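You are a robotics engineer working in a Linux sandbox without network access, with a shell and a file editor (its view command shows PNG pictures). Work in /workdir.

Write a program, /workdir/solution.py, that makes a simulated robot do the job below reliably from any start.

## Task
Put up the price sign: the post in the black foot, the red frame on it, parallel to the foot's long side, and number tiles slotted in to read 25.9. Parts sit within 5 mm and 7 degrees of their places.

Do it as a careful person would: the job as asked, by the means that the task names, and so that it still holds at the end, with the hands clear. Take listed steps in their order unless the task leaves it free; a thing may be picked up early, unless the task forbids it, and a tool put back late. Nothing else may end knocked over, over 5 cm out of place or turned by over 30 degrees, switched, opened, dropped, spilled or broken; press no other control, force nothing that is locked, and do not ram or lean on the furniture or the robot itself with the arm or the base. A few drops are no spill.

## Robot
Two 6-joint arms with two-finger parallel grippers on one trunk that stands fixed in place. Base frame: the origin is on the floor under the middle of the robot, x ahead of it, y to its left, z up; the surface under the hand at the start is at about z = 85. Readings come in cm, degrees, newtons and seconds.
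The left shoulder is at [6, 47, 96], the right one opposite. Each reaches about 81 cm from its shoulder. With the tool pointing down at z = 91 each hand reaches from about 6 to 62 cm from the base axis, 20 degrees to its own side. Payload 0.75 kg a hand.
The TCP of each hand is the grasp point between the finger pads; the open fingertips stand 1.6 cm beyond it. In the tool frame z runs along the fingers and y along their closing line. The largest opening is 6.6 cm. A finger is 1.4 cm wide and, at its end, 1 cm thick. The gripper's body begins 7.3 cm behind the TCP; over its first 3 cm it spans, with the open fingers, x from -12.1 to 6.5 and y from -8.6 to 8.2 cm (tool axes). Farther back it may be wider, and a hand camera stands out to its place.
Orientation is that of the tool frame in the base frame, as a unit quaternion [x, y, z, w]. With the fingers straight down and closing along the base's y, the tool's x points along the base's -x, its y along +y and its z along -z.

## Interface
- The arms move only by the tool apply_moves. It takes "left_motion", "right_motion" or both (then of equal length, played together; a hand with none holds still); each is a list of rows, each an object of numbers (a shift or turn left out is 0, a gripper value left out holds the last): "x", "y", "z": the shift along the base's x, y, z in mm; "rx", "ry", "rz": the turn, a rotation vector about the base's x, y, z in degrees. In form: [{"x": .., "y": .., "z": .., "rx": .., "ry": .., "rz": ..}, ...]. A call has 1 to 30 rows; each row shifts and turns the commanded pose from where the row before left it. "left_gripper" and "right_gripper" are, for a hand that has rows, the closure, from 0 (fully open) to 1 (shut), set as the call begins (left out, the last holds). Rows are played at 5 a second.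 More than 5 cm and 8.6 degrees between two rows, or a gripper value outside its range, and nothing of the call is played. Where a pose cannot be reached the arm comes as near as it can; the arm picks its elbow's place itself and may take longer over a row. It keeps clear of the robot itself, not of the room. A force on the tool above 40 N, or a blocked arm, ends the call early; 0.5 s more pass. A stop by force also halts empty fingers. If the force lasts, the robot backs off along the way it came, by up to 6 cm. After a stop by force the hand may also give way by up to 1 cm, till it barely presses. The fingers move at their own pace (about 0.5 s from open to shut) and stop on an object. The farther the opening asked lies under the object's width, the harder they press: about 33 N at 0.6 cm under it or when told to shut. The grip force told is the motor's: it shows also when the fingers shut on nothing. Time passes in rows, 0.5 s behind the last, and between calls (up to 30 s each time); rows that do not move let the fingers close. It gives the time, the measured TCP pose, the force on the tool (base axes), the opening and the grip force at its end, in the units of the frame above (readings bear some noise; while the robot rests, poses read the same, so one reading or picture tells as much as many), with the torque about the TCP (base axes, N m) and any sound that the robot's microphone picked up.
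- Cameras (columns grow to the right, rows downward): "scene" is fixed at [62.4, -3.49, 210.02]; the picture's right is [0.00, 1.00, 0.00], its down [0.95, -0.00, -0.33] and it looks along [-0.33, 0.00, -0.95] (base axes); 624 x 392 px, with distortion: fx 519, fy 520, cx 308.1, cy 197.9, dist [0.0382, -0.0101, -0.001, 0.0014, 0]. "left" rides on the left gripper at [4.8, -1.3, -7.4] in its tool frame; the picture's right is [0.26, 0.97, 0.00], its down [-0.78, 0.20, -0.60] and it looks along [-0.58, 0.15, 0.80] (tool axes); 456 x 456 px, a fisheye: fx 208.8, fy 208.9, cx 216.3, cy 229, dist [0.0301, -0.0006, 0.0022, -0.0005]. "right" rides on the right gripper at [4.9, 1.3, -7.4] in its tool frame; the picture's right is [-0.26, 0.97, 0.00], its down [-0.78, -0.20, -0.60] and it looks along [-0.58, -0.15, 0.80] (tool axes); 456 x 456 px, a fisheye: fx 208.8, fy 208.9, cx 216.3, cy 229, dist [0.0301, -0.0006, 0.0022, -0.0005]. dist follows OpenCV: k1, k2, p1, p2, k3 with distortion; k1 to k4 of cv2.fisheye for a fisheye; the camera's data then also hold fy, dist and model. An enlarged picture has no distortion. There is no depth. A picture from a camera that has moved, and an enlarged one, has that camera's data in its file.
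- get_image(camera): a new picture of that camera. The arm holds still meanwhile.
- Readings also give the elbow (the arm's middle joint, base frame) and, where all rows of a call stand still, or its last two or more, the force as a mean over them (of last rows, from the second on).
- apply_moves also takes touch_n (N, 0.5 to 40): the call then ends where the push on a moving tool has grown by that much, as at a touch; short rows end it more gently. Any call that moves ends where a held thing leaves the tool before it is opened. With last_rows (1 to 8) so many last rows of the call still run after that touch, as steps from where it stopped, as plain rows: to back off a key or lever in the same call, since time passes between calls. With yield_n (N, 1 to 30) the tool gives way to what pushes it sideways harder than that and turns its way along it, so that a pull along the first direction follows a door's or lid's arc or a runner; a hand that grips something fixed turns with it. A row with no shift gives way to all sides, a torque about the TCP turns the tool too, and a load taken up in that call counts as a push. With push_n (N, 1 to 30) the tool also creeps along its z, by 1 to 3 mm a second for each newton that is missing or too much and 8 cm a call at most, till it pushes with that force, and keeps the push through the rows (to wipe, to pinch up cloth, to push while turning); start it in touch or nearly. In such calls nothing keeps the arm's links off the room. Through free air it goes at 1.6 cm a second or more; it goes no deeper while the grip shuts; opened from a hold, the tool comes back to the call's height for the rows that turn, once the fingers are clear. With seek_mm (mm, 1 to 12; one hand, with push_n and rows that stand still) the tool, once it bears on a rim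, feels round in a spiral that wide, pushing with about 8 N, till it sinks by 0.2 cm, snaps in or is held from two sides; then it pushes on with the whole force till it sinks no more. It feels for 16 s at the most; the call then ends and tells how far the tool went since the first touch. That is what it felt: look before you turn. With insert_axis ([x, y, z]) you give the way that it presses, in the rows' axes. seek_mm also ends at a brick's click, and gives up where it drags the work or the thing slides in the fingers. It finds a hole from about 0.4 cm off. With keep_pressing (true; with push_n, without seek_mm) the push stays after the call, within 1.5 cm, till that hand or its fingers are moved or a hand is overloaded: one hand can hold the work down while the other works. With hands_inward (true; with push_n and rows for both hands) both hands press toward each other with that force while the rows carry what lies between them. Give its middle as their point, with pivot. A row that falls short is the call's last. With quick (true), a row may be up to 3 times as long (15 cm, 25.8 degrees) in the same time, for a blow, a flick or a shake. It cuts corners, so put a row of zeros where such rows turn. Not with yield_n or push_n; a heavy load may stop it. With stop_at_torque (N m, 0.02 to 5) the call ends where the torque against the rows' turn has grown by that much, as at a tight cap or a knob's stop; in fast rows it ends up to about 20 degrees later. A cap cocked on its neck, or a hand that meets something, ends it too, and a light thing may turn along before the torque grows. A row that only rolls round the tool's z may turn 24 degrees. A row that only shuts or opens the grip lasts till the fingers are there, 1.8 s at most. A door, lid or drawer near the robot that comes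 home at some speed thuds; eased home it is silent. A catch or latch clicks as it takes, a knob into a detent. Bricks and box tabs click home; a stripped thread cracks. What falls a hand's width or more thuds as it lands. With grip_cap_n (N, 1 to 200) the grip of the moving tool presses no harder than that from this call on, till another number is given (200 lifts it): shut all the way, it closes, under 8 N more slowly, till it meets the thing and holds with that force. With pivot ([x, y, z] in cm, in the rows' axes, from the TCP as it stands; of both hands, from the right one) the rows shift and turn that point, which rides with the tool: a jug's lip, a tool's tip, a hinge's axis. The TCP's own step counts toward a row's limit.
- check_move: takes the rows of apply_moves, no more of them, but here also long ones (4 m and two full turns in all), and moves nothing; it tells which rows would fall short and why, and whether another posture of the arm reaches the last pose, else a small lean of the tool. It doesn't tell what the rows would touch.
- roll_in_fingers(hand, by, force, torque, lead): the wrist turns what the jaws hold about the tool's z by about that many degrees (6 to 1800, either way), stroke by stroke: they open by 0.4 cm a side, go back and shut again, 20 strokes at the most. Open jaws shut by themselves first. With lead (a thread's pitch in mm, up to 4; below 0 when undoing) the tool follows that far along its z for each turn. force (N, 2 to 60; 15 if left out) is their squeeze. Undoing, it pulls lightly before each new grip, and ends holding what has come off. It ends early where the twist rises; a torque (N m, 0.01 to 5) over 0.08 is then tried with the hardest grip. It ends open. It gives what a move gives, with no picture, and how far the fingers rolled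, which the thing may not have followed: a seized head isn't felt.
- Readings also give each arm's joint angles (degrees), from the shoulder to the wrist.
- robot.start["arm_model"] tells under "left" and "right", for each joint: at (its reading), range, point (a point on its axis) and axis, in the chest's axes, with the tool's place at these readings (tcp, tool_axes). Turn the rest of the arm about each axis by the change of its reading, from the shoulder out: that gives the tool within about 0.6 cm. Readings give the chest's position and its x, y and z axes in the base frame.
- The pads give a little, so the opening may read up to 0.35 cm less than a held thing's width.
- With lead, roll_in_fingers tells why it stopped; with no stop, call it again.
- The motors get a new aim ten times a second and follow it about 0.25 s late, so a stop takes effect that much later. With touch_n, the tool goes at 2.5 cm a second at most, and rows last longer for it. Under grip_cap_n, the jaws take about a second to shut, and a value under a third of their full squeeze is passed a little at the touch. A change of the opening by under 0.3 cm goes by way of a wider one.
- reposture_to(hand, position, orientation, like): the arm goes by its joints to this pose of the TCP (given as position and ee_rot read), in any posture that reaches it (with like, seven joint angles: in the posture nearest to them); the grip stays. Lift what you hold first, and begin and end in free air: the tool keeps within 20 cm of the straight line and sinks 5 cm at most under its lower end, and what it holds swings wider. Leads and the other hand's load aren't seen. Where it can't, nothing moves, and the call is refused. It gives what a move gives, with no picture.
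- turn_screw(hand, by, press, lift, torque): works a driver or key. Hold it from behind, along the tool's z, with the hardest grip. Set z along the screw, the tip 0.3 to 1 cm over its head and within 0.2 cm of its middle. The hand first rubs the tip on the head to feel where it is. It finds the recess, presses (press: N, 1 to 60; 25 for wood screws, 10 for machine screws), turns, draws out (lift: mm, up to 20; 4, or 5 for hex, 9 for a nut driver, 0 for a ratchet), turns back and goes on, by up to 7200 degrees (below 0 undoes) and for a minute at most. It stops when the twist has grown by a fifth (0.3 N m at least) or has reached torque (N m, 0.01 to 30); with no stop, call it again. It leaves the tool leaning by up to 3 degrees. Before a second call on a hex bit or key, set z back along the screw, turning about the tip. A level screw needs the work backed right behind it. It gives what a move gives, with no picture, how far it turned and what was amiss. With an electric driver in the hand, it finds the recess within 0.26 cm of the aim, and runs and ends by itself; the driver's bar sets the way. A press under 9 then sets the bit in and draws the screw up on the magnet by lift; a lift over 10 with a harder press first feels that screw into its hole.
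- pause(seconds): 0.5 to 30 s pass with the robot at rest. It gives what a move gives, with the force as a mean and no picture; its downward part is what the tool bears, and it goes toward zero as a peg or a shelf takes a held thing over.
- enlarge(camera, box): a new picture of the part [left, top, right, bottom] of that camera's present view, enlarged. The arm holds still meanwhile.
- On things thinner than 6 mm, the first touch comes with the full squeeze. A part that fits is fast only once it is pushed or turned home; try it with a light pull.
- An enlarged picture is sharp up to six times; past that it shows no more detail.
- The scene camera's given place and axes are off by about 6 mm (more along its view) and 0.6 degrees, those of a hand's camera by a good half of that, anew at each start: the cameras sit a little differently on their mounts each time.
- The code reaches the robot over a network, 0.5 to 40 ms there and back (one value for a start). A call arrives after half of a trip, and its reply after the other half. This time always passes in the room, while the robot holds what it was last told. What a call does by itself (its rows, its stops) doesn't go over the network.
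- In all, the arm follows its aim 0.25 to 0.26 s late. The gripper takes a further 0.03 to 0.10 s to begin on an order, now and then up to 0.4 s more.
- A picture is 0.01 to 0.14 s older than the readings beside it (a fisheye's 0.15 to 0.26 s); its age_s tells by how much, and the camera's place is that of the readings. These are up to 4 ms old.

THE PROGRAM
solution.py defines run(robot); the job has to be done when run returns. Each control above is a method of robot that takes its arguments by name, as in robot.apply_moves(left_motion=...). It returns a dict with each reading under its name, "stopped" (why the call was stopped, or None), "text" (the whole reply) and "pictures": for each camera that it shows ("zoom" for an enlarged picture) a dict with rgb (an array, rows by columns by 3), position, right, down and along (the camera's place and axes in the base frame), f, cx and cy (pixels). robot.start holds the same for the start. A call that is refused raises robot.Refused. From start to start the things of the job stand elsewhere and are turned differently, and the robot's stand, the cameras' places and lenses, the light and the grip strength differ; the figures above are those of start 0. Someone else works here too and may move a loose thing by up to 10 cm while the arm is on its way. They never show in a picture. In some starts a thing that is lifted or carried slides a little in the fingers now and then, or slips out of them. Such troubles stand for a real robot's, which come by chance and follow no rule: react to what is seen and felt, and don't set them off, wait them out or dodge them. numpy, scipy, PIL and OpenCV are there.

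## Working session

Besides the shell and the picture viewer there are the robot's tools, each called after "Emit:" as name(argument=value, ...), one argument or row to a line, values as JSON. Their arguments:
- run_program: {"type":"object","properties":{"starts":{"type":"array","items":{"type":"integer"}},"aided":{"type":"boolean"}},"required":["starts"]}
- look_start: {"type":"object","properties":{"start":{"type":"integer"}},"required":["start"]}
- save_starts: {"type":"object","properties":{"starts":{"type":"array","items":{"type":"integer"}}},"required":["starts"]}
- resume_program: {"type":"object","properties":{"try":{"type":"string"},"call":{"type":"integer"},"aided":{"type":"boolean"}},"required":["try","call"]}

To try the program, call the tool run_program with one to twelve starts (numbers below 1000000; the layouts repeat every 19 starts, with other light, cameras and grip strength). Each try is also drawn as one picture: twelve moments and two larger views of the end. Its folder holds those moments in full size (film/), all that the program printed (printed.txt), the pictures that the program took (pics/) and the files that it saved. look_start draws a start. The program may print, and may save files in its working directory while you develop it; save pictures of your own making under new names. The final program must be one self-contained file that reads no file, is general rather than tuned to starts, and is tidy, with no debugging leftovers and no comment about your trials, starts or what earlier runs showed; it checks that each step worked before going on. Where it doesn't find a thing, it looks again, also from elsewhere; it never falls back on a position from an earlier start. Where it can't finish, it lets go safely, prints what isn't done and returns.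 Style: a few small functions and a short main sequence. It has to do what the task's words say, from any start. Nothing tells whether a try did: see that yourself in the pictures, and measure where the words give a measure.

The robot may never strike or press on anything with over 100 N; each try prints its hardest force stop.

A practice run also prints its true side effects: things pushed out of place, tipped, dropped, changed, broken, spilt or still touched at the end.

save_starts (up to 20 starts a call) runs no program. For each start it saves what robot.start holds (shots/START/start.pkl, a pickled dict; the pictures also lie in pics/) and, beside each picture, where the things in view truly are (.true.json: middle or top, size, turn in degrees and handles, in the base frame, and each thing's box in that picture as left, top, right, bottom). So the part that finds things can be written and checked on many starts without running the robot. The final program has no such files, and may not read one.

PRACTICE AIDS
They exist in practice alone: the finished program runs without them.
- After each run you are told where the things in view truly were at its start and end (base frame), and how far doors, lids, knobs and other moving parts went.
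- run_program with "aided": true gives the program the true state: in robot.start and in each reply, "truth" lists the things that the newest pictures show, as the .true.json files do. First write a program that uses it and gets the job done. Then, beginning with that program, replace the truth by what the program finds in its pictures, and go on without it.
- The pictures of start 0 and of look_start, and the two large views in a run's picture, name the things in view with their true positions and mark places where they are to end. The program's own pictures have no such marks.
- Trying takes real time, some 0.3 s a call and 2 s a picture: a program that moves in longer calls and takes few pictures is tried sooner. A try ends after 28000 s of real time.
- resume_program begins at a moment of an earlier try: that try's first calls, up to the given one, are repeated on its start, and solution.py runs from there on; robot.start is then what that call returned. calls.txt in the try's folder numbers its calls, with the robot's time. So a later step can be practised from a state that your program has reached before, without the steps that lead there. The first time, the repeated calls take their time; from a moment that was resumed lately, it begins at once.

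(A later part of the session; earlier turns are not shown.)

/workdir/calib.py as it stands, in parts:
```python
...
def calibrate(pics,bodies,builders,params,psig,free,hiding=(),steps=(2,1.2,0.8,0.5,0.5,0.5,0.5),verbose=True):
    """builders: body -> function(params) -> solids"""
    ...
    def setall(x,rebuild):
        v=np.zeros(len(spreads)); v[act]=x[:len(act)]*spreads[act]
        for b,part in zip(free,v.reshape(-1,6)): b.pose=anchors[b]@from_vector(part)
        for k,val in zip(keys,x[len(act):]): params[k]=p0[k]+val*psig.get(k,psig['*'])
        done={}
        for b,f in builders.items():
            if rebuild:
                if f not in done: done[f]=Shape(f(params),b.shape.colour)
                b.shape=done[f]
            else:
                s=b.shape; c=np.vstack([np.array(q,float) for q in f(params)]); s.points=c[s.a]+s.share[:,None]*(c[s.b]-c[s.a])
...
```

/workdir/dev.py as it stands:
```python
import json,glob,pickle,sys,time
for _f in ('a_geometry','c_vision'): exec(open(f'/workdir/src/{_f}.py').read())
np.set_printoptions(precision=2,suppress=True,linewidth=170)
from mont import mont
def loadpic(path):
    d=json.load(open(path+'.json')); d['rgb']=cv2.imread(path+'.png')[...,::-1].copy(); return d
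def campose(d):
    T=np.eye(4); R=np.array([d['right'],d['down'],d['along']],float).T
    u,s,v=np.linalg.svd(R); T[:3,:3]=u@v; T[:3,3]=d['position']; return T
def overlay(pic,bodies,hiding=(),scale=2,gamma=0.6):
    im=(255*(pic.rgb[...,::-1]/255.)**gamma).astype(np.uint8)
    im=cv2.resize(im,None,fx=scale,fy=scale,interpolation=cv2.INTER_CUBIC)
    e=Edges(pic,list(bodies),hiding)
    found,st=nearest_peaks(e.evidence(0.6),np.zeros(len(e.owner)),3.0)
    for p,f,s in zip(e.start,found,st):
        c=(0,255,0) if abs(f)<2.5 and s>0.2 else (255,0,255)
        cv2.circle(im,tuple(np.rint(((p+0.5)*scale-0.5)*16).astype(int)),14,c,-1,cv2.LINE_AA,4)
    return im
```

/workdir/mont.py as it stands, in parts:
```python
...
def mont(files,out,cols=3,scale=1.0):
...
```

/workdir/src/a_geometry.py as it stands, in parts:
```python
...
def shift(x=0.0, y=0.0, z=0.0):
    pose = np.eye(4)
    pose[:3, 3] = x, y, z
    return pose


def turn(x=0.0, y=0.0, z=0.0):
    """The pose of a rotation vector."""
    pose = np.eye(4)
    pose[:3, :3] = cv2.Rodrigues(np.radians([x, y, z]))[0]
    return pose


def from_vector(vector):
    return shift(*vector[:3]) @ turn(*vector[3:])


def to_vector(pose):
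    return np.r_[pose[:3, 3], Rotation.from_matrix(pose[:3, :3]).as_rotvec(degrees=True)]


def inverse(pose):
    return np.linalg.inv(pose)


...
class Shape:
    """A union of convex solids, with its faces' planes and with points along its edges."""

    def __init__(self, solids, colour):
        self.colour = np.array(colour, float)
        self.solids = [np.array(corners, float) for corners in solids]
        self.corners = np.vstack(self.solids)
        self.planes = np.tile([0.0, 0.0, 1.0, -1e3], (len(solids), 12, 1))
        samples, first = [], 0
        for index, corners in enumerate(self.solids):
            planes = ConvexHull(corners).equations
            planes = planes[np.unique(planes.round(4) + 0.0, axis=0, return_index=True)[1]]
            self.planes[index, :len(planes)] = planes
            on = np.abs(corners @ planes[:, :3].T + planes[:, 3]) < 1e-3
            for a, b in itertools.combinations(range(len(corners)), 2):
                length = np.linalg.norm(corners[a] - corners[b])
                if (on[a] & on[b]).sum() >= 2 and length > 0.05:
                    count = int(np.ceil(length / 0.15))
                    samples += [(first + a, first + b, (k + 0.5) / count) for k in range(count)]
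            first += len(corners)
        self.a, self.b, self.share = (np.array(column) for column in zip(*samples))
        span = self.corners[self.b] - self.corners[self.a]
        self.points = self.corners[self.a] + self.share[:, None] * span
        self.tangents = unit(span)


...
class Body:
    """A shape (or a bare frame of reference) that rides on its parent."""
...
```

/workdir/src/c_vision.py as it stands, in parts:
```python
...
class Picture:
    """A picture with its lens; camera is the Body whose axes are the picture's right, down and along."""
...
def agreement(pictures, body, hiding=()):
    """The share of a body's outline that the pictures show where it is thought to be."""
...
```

View /workdir/tmp/a.png

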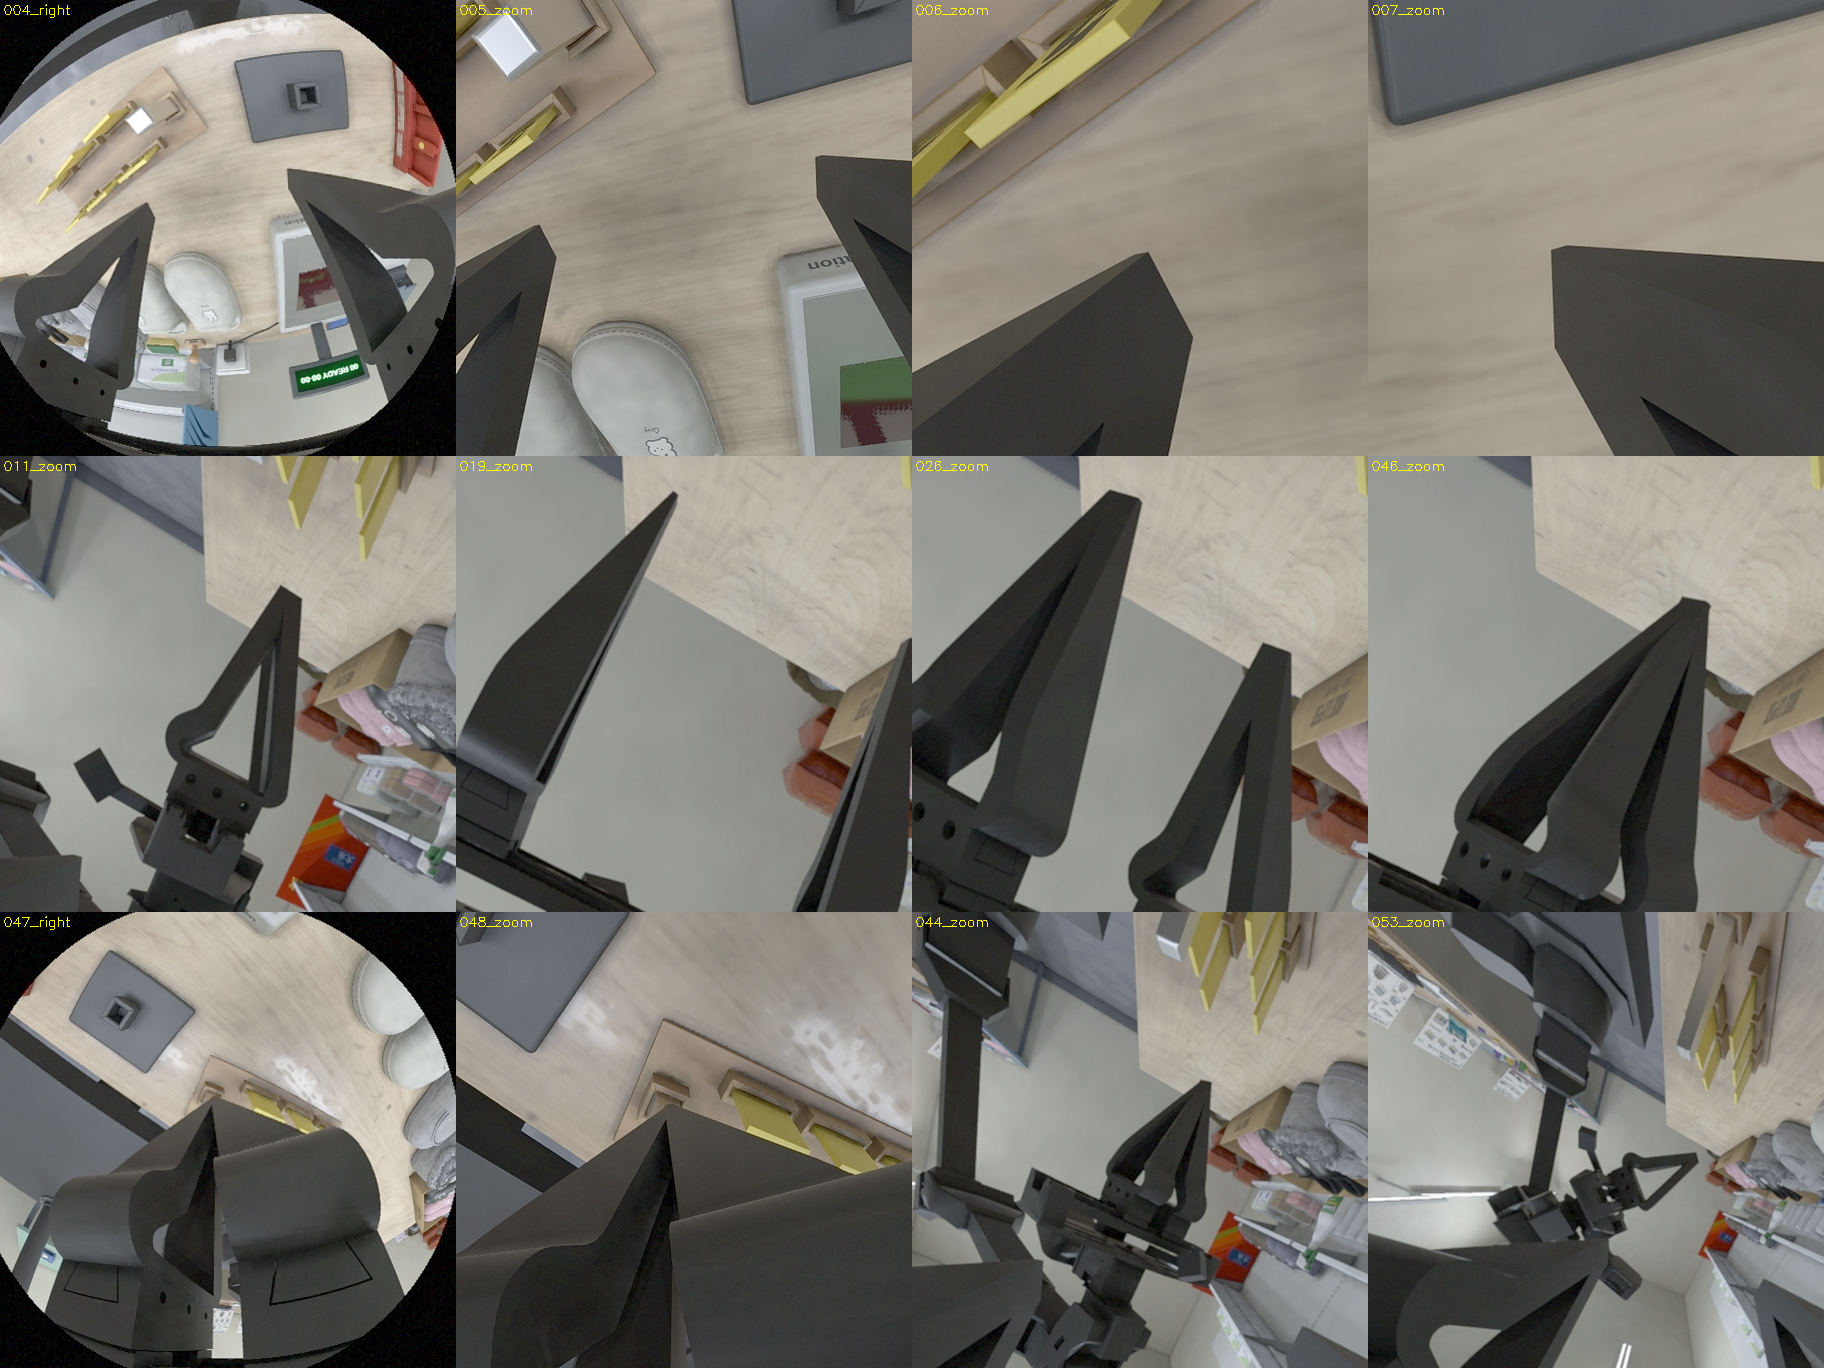

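```bash
cd /workdir && cat > cal_fing.py <<'EOF'
from calib import *
P=dict(zt=1.6,a0=0.45,t0=0.15,a1=2.2,t1=1.6,g1=0.1,g0=0.0)
def finger(p):
    return [[(sx*a,y,z) for a,ys,z in ((p['a0'],(p['g0'],p['g0']+p['t0']),p['zt']),(p['a1'],(p['g1'],p['t1']),-4.0)) for sx in (-1,1) for y in ys]]
FS=Shape(finger(P),(-1/3,)*3)
def toolpose(s,side):
    T=np.eye(4); T[:3,:3]=Rotation.from_quat(s[side+'_ee_rot']).as_matrix(); T[:3,3]=s[side+'_position']; return T
def fingers(w): return [Body('f',FS,None,turn(z=a)@shift(y=w/2)) for a in (0,180)]
op=fingers(6.6); sh=fingers(0.0)
pics=[];free={}
for i in (0,1,2,3,4,5,6,7,8,9,10,11,12,13):
    s=pickle.load(open(f'shots/{i}/start.pkl','rb'))
    for side in ('left','right'):
        d=s['pictures'][side]; c=Body('c',None,None,inverse(toolpose(s,side))@campose(d)); c0=c.pose
        p=Picture(d,c); p.bodies=op
        fit([p],op,{c:[.4,.4,.4,.4,.4,.4]}); a=agreement([p],op[0],op)+agreement([p],op[1],op)
        print(i,side,c0[:3,3],to_vector(inverse(c0)@c.pose),round(a/2,2),s[side+'_gripper_width'],d['f'])
        c.nominal=c0
        if a>1.0: pics.append(p); free[c]=[.35,.35,.35,.35,.35,.35]
for p in pics: p.camera.fitted=p.camera.pose
pickle.dump([(p.data,p.camera.nominal,p.camera.pose) for p in pics],open('tmp/fp.pkl','wb'))
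mont([overlay(p,op,scale=1.2) for p in pics[:8]],'tmp/a.png',4)
EOF
python3 cal_fing.py
```

```text
0 left [ 4.91 -1.14 -7.45] [-0.31  0.19  0.72  0.04 -0.09  0.5 ] 0.24 6.6 208.8
0 right [ 4.95  1.28 -7.4 ] [ 0.12  0.13  1.2   0.02 -0.05 -0.28] 0.3 6.6 208.8
1 left [ 4.85 -1.44 -7.43] [ 0.06  0.19  0.8  -0.12 -0.1  -0.14] 0.19 6.59 208.8
1 right [ 4.78  1.2  -7.43] [ 0.04  0.    0.37  0.2  -0.2  -0.31] 0.27 6.6 208.8
2 left [ 4.73 -1.28 -7.44] [-0.02  0.03  0.71  0.06  0.09  0.13] 0.23 6.6 208.8
2 right [ 4.82  1.39 -7.4 ] [ 0.37  0.38  0.37 -0.48  0.29 -0.05] 0.39 6.61 208.8
3 left [ 4.78 -1.42 -7.44] [ 0.24  0.01  0.82 -0.03 -0.01  0.29] 0.28 6.64 208.8
3 right [ 4.74  1.23 -7.46] [-0.18 -0.64  0.72 -0.12 -0.13 -0.1 ] 0.37 6.58 208.8
4 left [ 4.98 -1.36 -7.46] [ 0.05  0.28  0.56  0.09  0.04 -0.02] 0.29 6.58 208.8
4 right [ 4.85  1.22 -7.43] [ 0.45  0.36  0.03 -0.43  0.13 -0.24] 0.26 6.59 208.8
5 left [ 4.76 -1.2  -7.41] [-0.06  0.06  0.6   0.05  0.03  0.17] 0.21 6.61 208.8
5 right [ 4.85  1.39 -7.41] [-0.32 -0.3   0.97 -0.05 -0.02  0.03] 0.32 6.6 208.8
6 left [ 4.8  -1.19 -7.42] [-0.2  -0.13  0.94 -0.1  -0.02  0.2 ] 0.27 6.59 208.8
6 right [ 4.85  1.38 -7.39] [-0.09  0.02  0.78 -0.01 -0.07 -0.15] 0.32 6.57 208.8
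7 left [ 4.72 -1.25 -7.44] [-0.16  0.08  0.41  0.01 -0.04  0.18] 0.25 6.6 208.8
7 right [ 4.79  1.35 -7.42] [ 0.16  0.16  0.37 -0.23 -0.   -0.07] 0.3 6.61 208.8
8 left [ 4.85 -1.16 -7.43] [-0.17 -0.3   0.12 -0.11  0.01  0.15] 0.27 6.6 208.8
8 right [ 4.91  1.36 -7.42] [-0.08  0.21  0.56 -0.05 -0.02 -0.05] 0.22 6.62 208.8
9 left [ 4.9  -1.42 -7.43] [ 0.36 -0.22  0.82  0.05  0.07 -0.02] 0.31 6.59 208.8
9 right [ 4.83  1.21 -7.38] [-0.09 -0.2   0.59  0.09 -0.13  0.1 ] 0.34 6.6 208.8
10 left [ 4.9  -1.41 -7.45] [ 0.11  0.09  0.93  0.09  0.01 -0.03] 0.27 6.59 208.8
10 right [ 4.8   1.22 -7.39] [ 0.45  0.27 -0.34 -0.29  0.11 -0.05] 0.28 6.59 208.8
11 left [ 4.78 -1.42 -7.45] [ 0.35  0.12  0.31 -0.09  0.08 -0.06] 0.31 6.61 208.8
11 right [ 4.79  1.26 -7.42] [-0.05  0.09  0.92 -0.13  0.07 -0.28] 0.28 6.58 208.8
12 left [ 4.82 -1.41 -7.44] [-0.16  0.03  1.05 -0.37 -0.18  0.57] 0.26 6.61 208.8
12 right [ 4.78  1.23 -7.41] [ 0.17 -0.37  0.91 -0.3   0.06 -0.02] 0.31 6.61 208.8
13 left [ 4.76 -1.35 -7.42] [-0.08 -0.17  0.4  -0.21 -0.01  0.17] 0.28 6.6 208.8
13 right [ 4.77  1.31 -7.4 ] [ 0.43  0.29  0.14 -0.23  0.09  0.2 ] 0.27 6.59 208.8Traceback (most recent call last):
  File "/workdir/cal_fing.py", line 22, in <module>
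    mont([overlay(p,op,scale=1.2) for p in pics[:8]],'tmp/a.png',4)
    ~~~~^^^^^^^^^^^^^^^^^^^^^^^^^^^^^^^^^^^^^^^^^^^^^^^^^^^^^^^^^^^
  File "/workdir/mont.py", line 5, in mont
    h=max(i.shape[0] for i in ims); w=max(i.shape[1] for i in ims)
ValueError: max() iterable argument is empty
```

View /workdir/tmp/a.png

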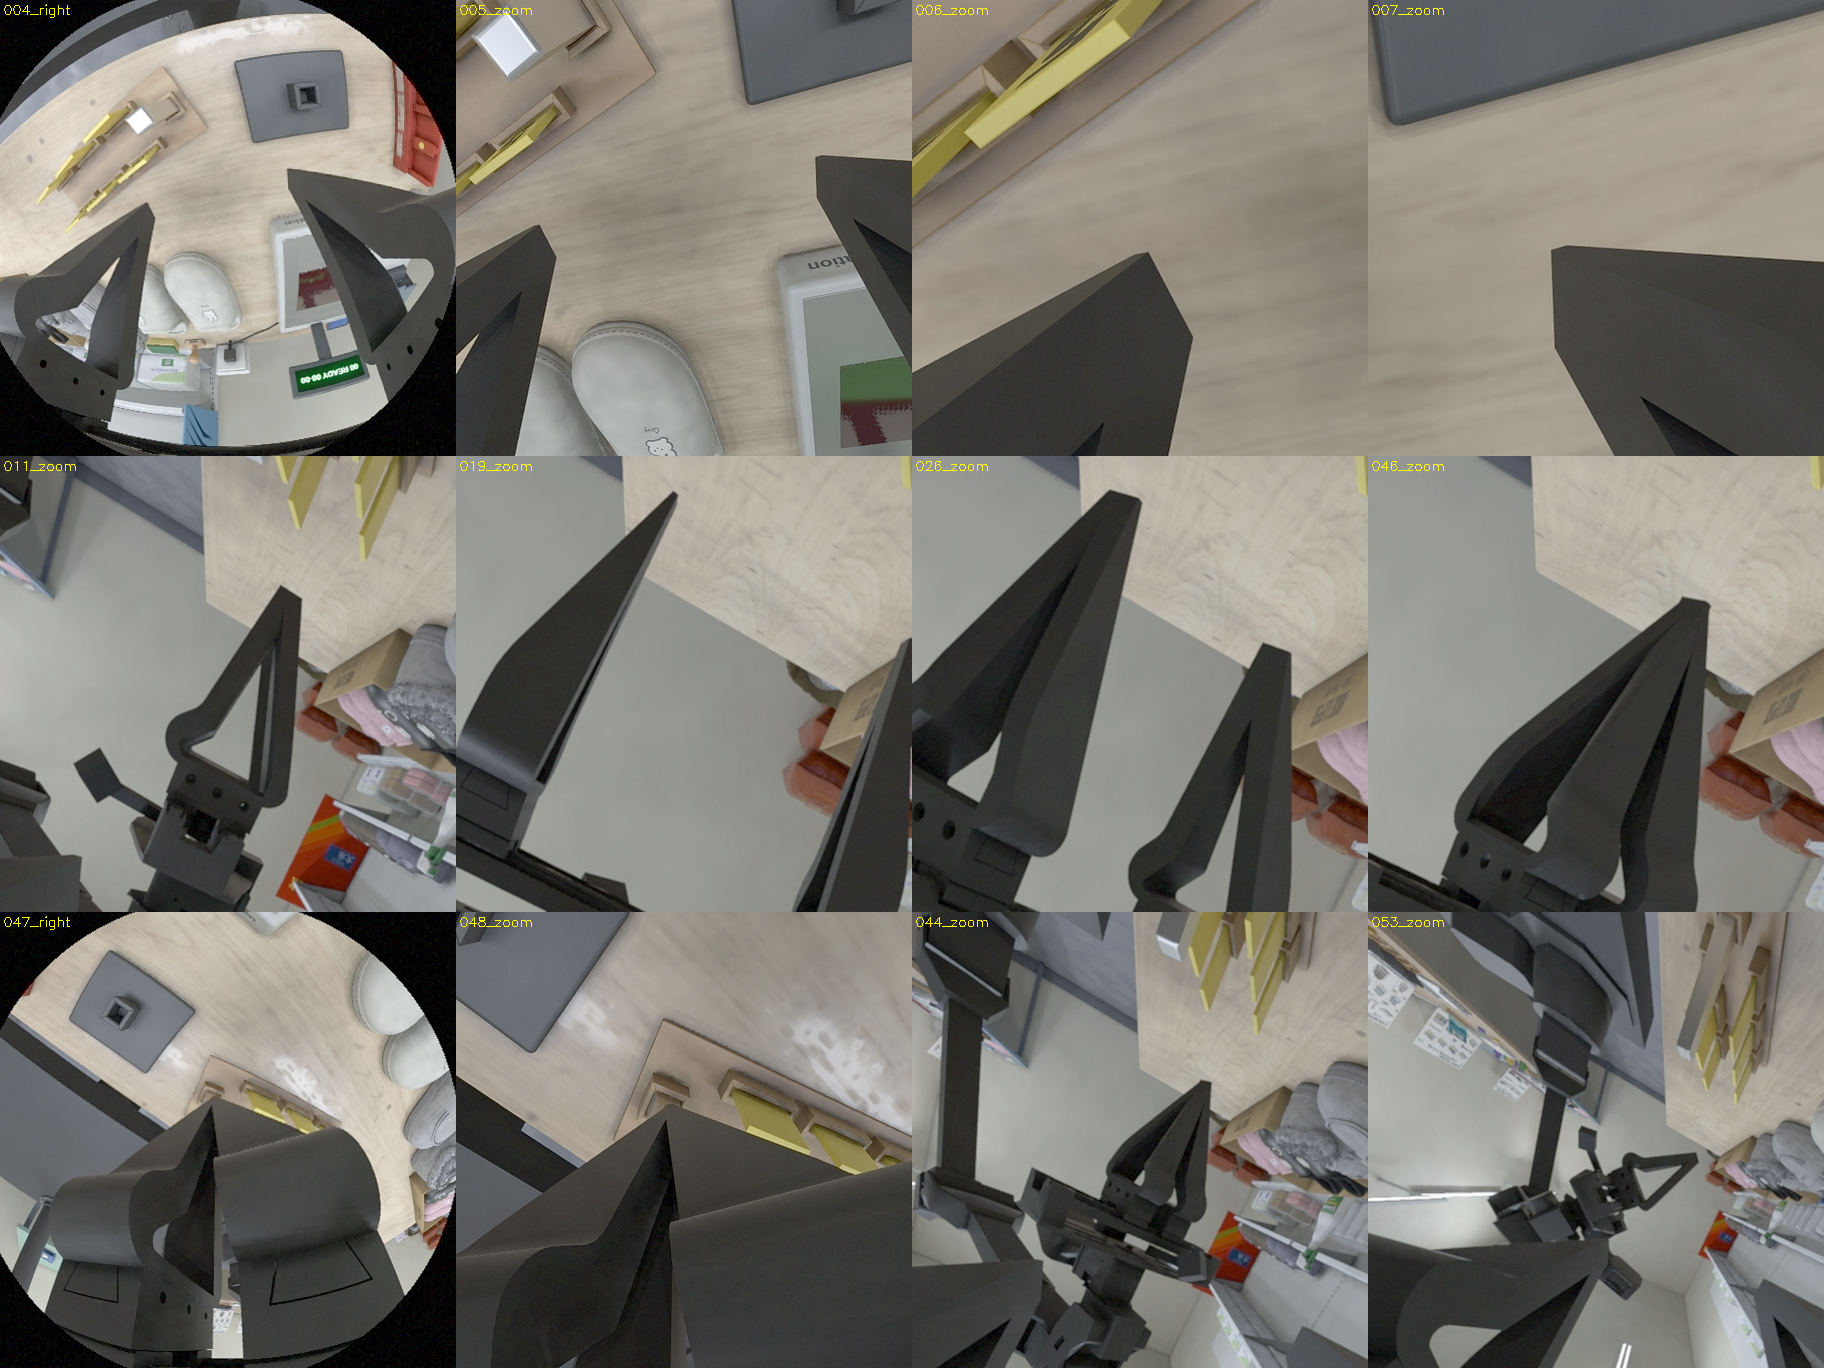

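```bash
cd /workdir && cat > tmp/t.py <<'EOF'
import sys; sys.path.insert(0,'/workdir')
src=open('cal_fing.py').read().split('pics=[];free={}')[0]
exec(src)
ims=[]
for i in (0,1,3,8):
  s=pickle.load(open(f'shots/{i}/start.pkl','rb'))
  for side in ('left','right'):
    d=s['pictures'][side]; c=Body('c',None,None,inverse(toolpose(s,side))@campose(d))
    p=Picture(d,c); ims.append(overlay(p,op,scale=2)[200:660,100:812])
mont(ims,'tmp/a.png',2)
EOF
python3 tmp/t.py
```

```text
(no output)
```

View /workdir/tmp/a.png

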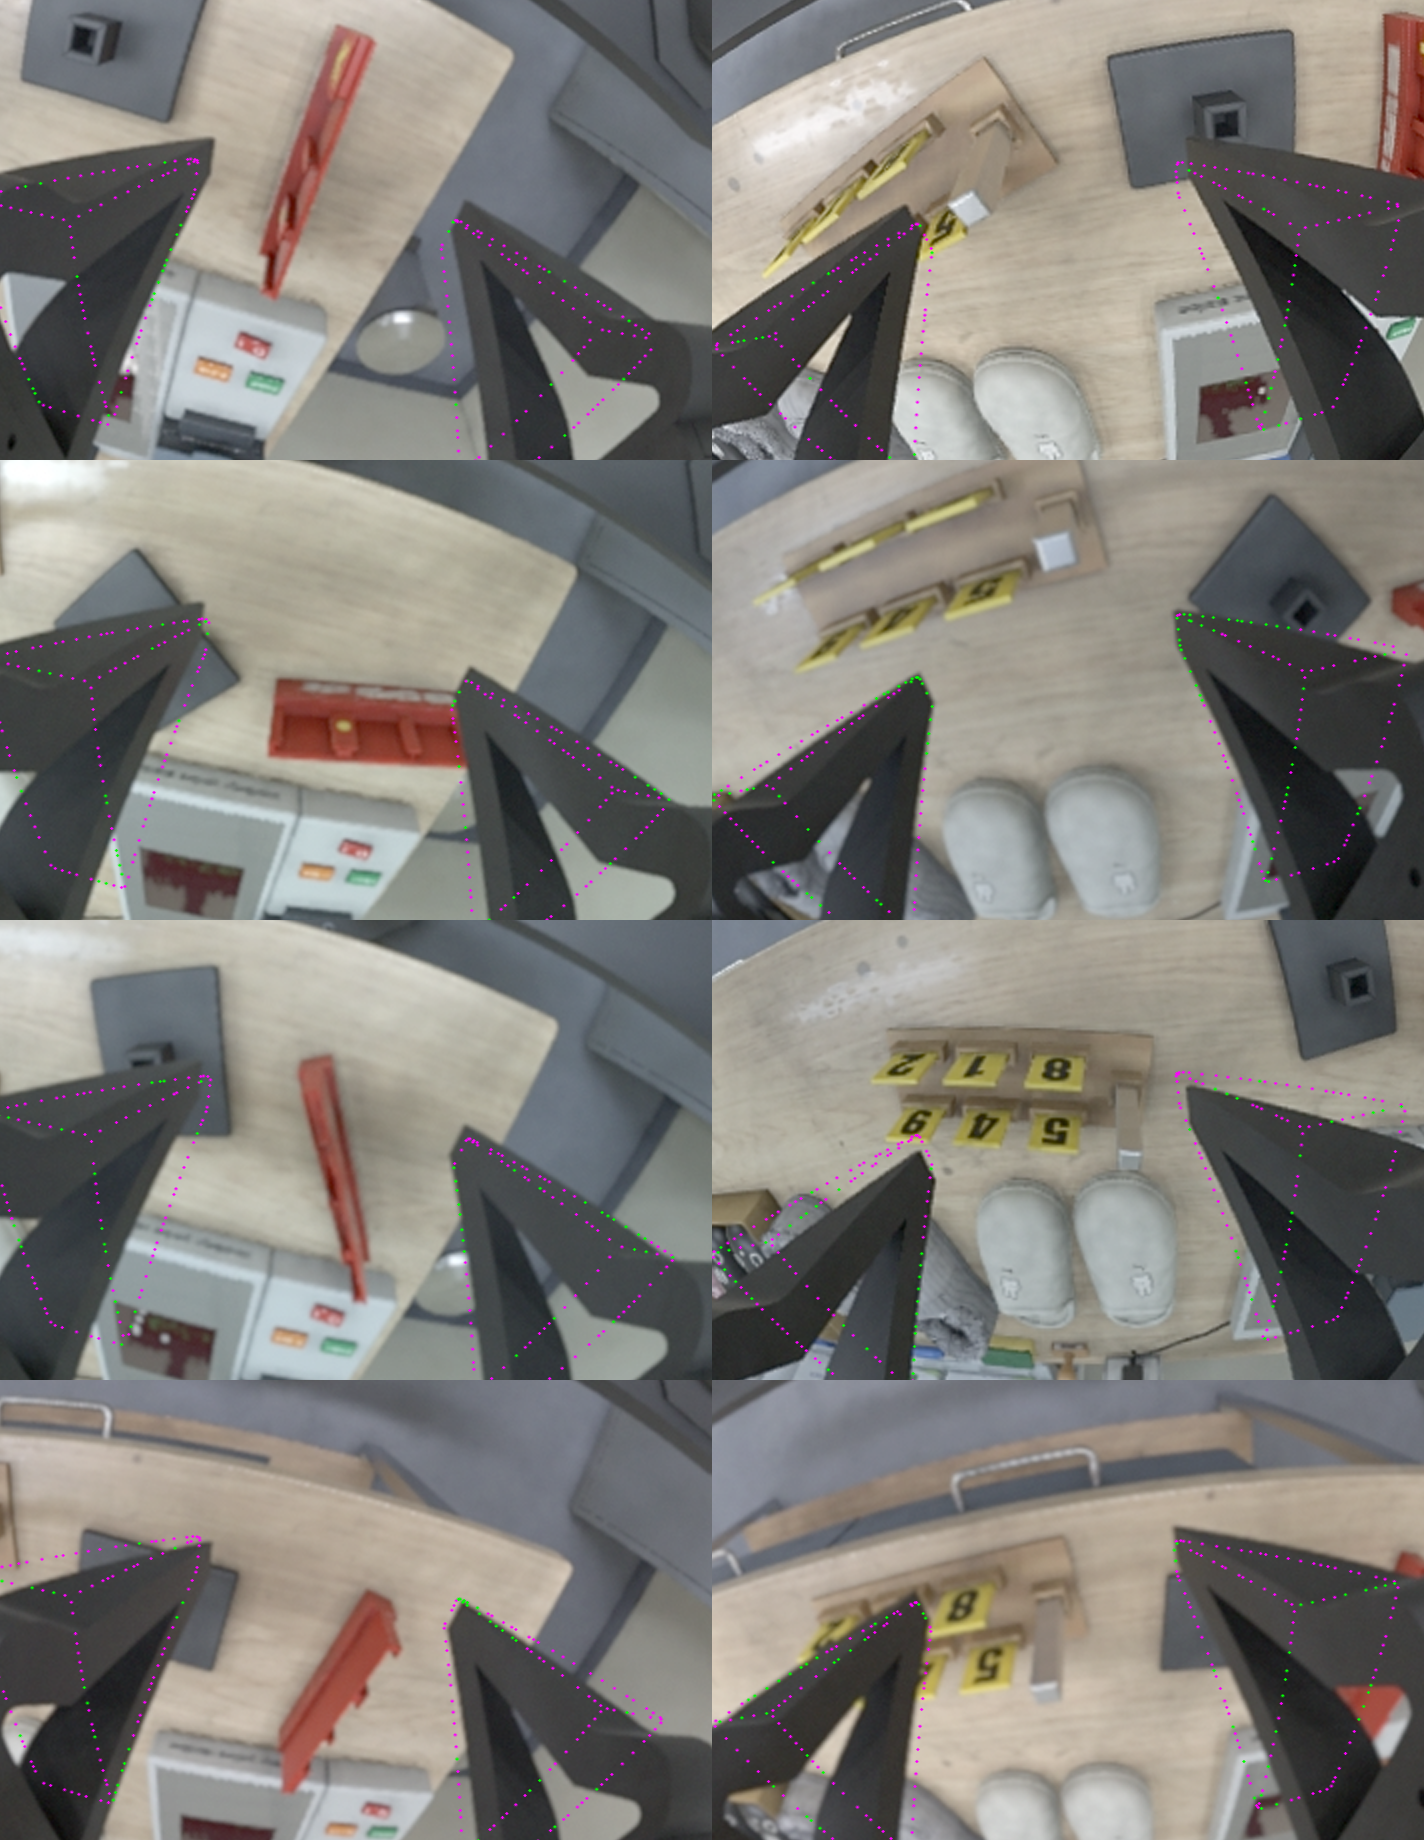

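```bash
cd /workdir && python3 - <<'EOF'
s=open('src/a_geometry.py').read()
s=s.replace('''    """A union of convex solids, with its faces' planes and with points along its edges."""

    def __init__(self, solids, colour):
        self.colour = np.array(colour, float)
        self.solids = [np.array(corners, float) for corners in solids]''','''    """A union of convex solids, with its faces' planes and with points along its edges.

    colour is the way in which the logarithm of its red, green and blue differs from what lies round it.
    The rough solids hide things, but their edges are not looked for.
    """

    def __init__(self, solids, colour, rough=()):
        self.colour = np.array(colour, float)
        self.solids = [np.array(corners, float) for corners in [*solids, *rough]]''')
s=s.replace("(len(solids), 12, 1))","(len(self.solids), 12, 1))")
s=s.replace("if (on[a] & on[b]).sum() >= 2 and length > 0.05:","if index < len(solids) and (on[a] & on[b]).sum() >= 2 and length > 0.05:")
open('src/a_geometry.py','w').write(s)
s=open('calib.py').read()
s=s.replace("Shape(f(params),b.shape.colour)","Shape(f(params)[:getattr(f,'n',99)],b.shape.colour,f(params)[getattr(f,'n',99):])")
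open('calib.py','w').write(s)
EOF
cat > cal_fing.py <<'EOF'
from calib import *
P=dict(zt=1.6,a0=0.45,b0=0.45,t0=0.15,a1=1.65,b1=1.65,t1=1.35,g1=0.2,g0=0.0)
def finger(p):
    ring=lambda k:[(x,y,p['zt']+k*(-2.4-p['zt'])) for x in (-(p['b0']+k*(p['b1']-p['b0'])),p['a0']+k*(p['a1']-p['a0'])) for y in (p['g0']+k*(p['g1']-p['g0']),p['g0']+p['t0']+k*(p['t1']-p['g0']-p['t0']))]
    return [ring(0)+ring(1),ring(1)+ring(1.8)]
finger.n=1
FS=Shape(finger(P)[:1],(-1/3,)*3,finger(P)[1:])
def toolpose(s,side):
    T=np.eye(4); T[:3,:3]=Rotation.from_quat(s[side+'_ee_rot']).as_matrix(); T[:3,3]=s[side+'_position']; return T
def fingers(w): return [Body('f',FS,None,turn(z=a)@shift(y=w/2)) for a in (0,180)]
op=fingers(6.6); sh=fingers(0.0)
pics=[];free={}
for i in list(range(19))+[19,20,33,35,38,57,1000,1001]:
    s=pickle.load(open(f'shots/{i}/start.pkl','rb'))
    for side in ('left','right'):
        d=s['pictures'][side]; c=Body('c',None,None,inverse(toolpose(s,side))@campose(d)); c.nominal=c.pose
        p=Picture(d,c); p.bodies=op; p.tag=(i,side); pics.append(p)
for it in range(3):
    good=[]
    for p in pics:
        c=p.camera; c.pose=c.nominal
        fit([p],op,{c:[.3,.3,.3,.4,.4,.4]}); a=(agreement([p],op[0],op)+agreement([p],op[1],op))/2
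        p.a=a; p.v=to_vector(inverse(c.nominal)@c.pose)
        if a>(0.3,0.5,0.6)[it]: good.append(p)
    V=np.array([p.v for p in good]); print(len(good),'agree',np.mean([p.a for p in pics]),'mean',V.mean(0),'sd',V.std(0))
    for p in good: p.camera.pose=p.camera.nominal@from_vector(p.v*0.8)
    calibrate(good,op,{op[0]:finger,op[1]:finger},P,{'*':0.1,'zt':0.01,'g0':0.01},{p.camera:[.2,.2,.2,.3,.3,.3] for p in good},steps=(1.5,0.8,0.5),verbose=False)
mont([overlay(p,op,scale=2)[200:660,100:812] for p in pics[:8]],'tmp/a.png',2)
for p in pics: print(p.tag,round(p.a,2),p.v)
EOF
time python3 cal_fing.py
```

```text
54 agree 0.6695112824644016 mean [0.   0.2  0.36 0.04 0.   0.01] sd [0.15 0.22 0.28 0.1  0.07 0.15]
zt=1.607(0.009), a0=0.500(0.005), b0=0.500(0.005), t0=-0.004(0.006), a1=1.715(0.006), b1=1.694(0.006), t1=0.668(0.017), g1=0.278(0.008), g0=0.000(0.007)
54 agree 0.8971496351816436 mean [ 0.    0.23  0.29 -0.05  0.    0.01] sd [0.15 0.2  0.35 0.16 0.09 0.27]
zt=1.611(0.009), a0=0.499(0.005), b0=0.494(0.005), t0=0.003(0.003), a1=1.720(0.006), b1=1.699(0.006), t1=0.618(0.017), g1=0.287(0.008), g0=0.005(0.007)
54 agree 0.906845466903775 mean [ 0.    0.24  0.27 -0.04  0.01  0.  ] sd [0.15 0.2  0.35 0.16 0.09 0.32]
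zt=1.615(0.009), a0=0.500(0.005), b0=0.495(0.005), t0=0.003(0.003), a1=1.721(0.006), b1=1.701(0.006), t1=0.572(0.018), g1=0.292(0.008), g0=0.011(0.007)
(0, 'left') 0.94 [-0.32  0.51 -0.13  0.02 -0.08 -0.45]
(0, 'right') 0.96 [ 0.02  0.31  0.89 -0.22  0.05  0.09]
(1, 'left') 0.91 [ 0.02  0.27  0.36 -0.08  0.02 -0.34]
(1, 'right') 0.95 [ 0.03  0.09 -0.08  0.04 -0.03  0.36]
(2, 'left') 0.86 [ 0.    0.04  0.47  0.01  0.03 -0.2 ]
(2, 'right') 0.68 [ 0.21  0.49  0.53 -0.15  0.23  0.17]
(3, 'left') 0.86 [ 0.17  0.27  0.32 -0.    0.04 -0.19]
(3, 'right') 0.91 [-0.16 -0.4   0.29  0.17  0.03  0.37]
(4, 'left') 0.9 [ 0.04  0.57 -0.13 -0.15 -0.04 -0.43]
(4, 'right') 0.86 [ 0.15  0.44  0.37 -0.27  0.04  0.1 ]
(5, 'left') 0.94 [-0.09  0.16  0.06 -0.    0.   -0.28]
(5, 'right') 0.88 [-0.3   0.    0.58  0.17 -0.07  0.5 ]
(6, 'left') 0.87 [-0.17  0.14  0.54 -0.04 -0.09 -0.24]
(6, 'right') 0.87 [-0.12  0.3   0.29 -0.18  0.03  0.31]
(7, 'left') 0.87 [-0.21  0.34 -0.27 -0.09  0.02 -0.17]
(7, 'right') 0.84 [-0.1   0.09  0.9  -0.25  0.06  0.16]
(8, 'left') 0.92 [-0.2  -0.05 -0.28  0.16 -0.04 -0.16]
(8, 'right') 0.95 [ 0.02  0.27  0.18  0.07 -0.02  0.39]
(9, 'left') 0.94 [ 0.29  0.06  0.33  0.26  0.2  -0.42]
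(9, 'right') 0.94 [-0.11  0.12 -0.22  0.13 -0.11 -0.22]
(10, 'left') 0.94 [ 0.09  0.42  0.35 -0.34  0.05 -0.04]
(10, 'right') 0.87 [ 0.1   0.25  0.31 -0.16  0.05  0.25]
(11, 'left') 0.94 [ 0.31  0.42 -0.37  0.01  0.18 -0.39]
(11, 'right') 0.96 [-0.04  0.22  0.39 -0.17  0.16  0.3 ]
(12, 'left') 0.95 [-0.14  0.26  0.53 -0.1  -0.09 -0.29]
(12, 'right') 0.9 [ 0.21 -0.1   0.74  0.1  -0.01  0.23]
(13, 'left') 0.84 [-0.06  0.14 -0.04  0.02 -0.06 -0.15]
(13, 'right') 0.79 [ 0.07  0.16  1.08 -0.15  0.13  0.42]
(14, 'left') 0.91 [ 0.23  0.42  0.06 -0.04  0.15 -0.16]
(14, 'right') 0.95 [ 0.11  0.55 -0.36 -0.17 -0.17  0.39]
(15, 'left') 0.86 [ 0.08  0.58  0.6  -0.22  0.09 -0.14]
(15, 'right') 0.95 [ 0.19  0.07  0.55 -0.14  0.08  0.46]
(16, 'left') 0.95 [-0.05  0.21  0.02 -0.18  0.03 -0.18]
(16, 'right') 0.95 [-0.08  0.15  0.02  0.27 -0.09  0.48]
(17, 'left') 0.86 [-0.2   0.52  0.26 -0.22 -0.03 -0.25]
(17, 'right') 0.84 [-0.14  0.11  0.63  0.02  0.09  0.33]
(18, 'left') 0.92 [ 0.17  0.    0.55  0.2   0.09 -0.25]
(18, 'right') 0.9 [ 0.09  0.23  0.24 -0.02 -0.04  0.05]
(19, 'left') 0.89 [-0.12  0.05 -0.18 -0.1  -0.1  -0.25]
(19, 'right') 0.92 [-0.14  0.46  0.38 -0.18 -0.03  0.1 ]
(20, 'left') 0.94 [-0.19  0.42  0.13 -0.06 -0.13 -0.36]
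(20, 'right') 0.94 [ 0.21  0.32  0.18 -0.26  0.11  0.64]
(33, 'left') 0.94 [-0.13  0.24  0.21  0.18 -0.05 -0.71]
(33, 'right') 0.97 [-0.11  0.15  0.82 -0.16  0.    0.01]
(35, 'left') 0.95 [ 0.03  0.36  0.06 -0.01  0.07 -0.25]
(35, 'right') 0.95 [0.23 0.19 0.11 0.25 0.01 0.41]
(38, 'left') 0.95 [ 0.14 -0.08  0.9   0.09  0.05 -0.14]
(38, 'right') 0.95 [-0.03  0.33 -0.28 -0.09 -0.11  0.13]
(57, 'left') 0.99 [ 0.02 -0.04  0.29  0.23 -0.03 -0.36]
(57, 'right') 0.94 [-0.09  0.4   0.38 -0.11 -0.02  0.27]
(1000, 'left') 0.96 [ 0.07  0.29 -0.1  -0.05 -0.   -0.12]
(1000, 'right') 0.94 [-0.11  0.08  0.18  0.19  0.01  0.49]
(1001, 'left') 0.79 [ 0.    0.43  0.03 -0.05 -0.14 -0.42]
(1001, 'right') 0.84 [ 0.16  0.66  0.76 -0.39  0.05  0.24]
real	1m13.716s
user	1m28.678s
sys	0m1.270s
```

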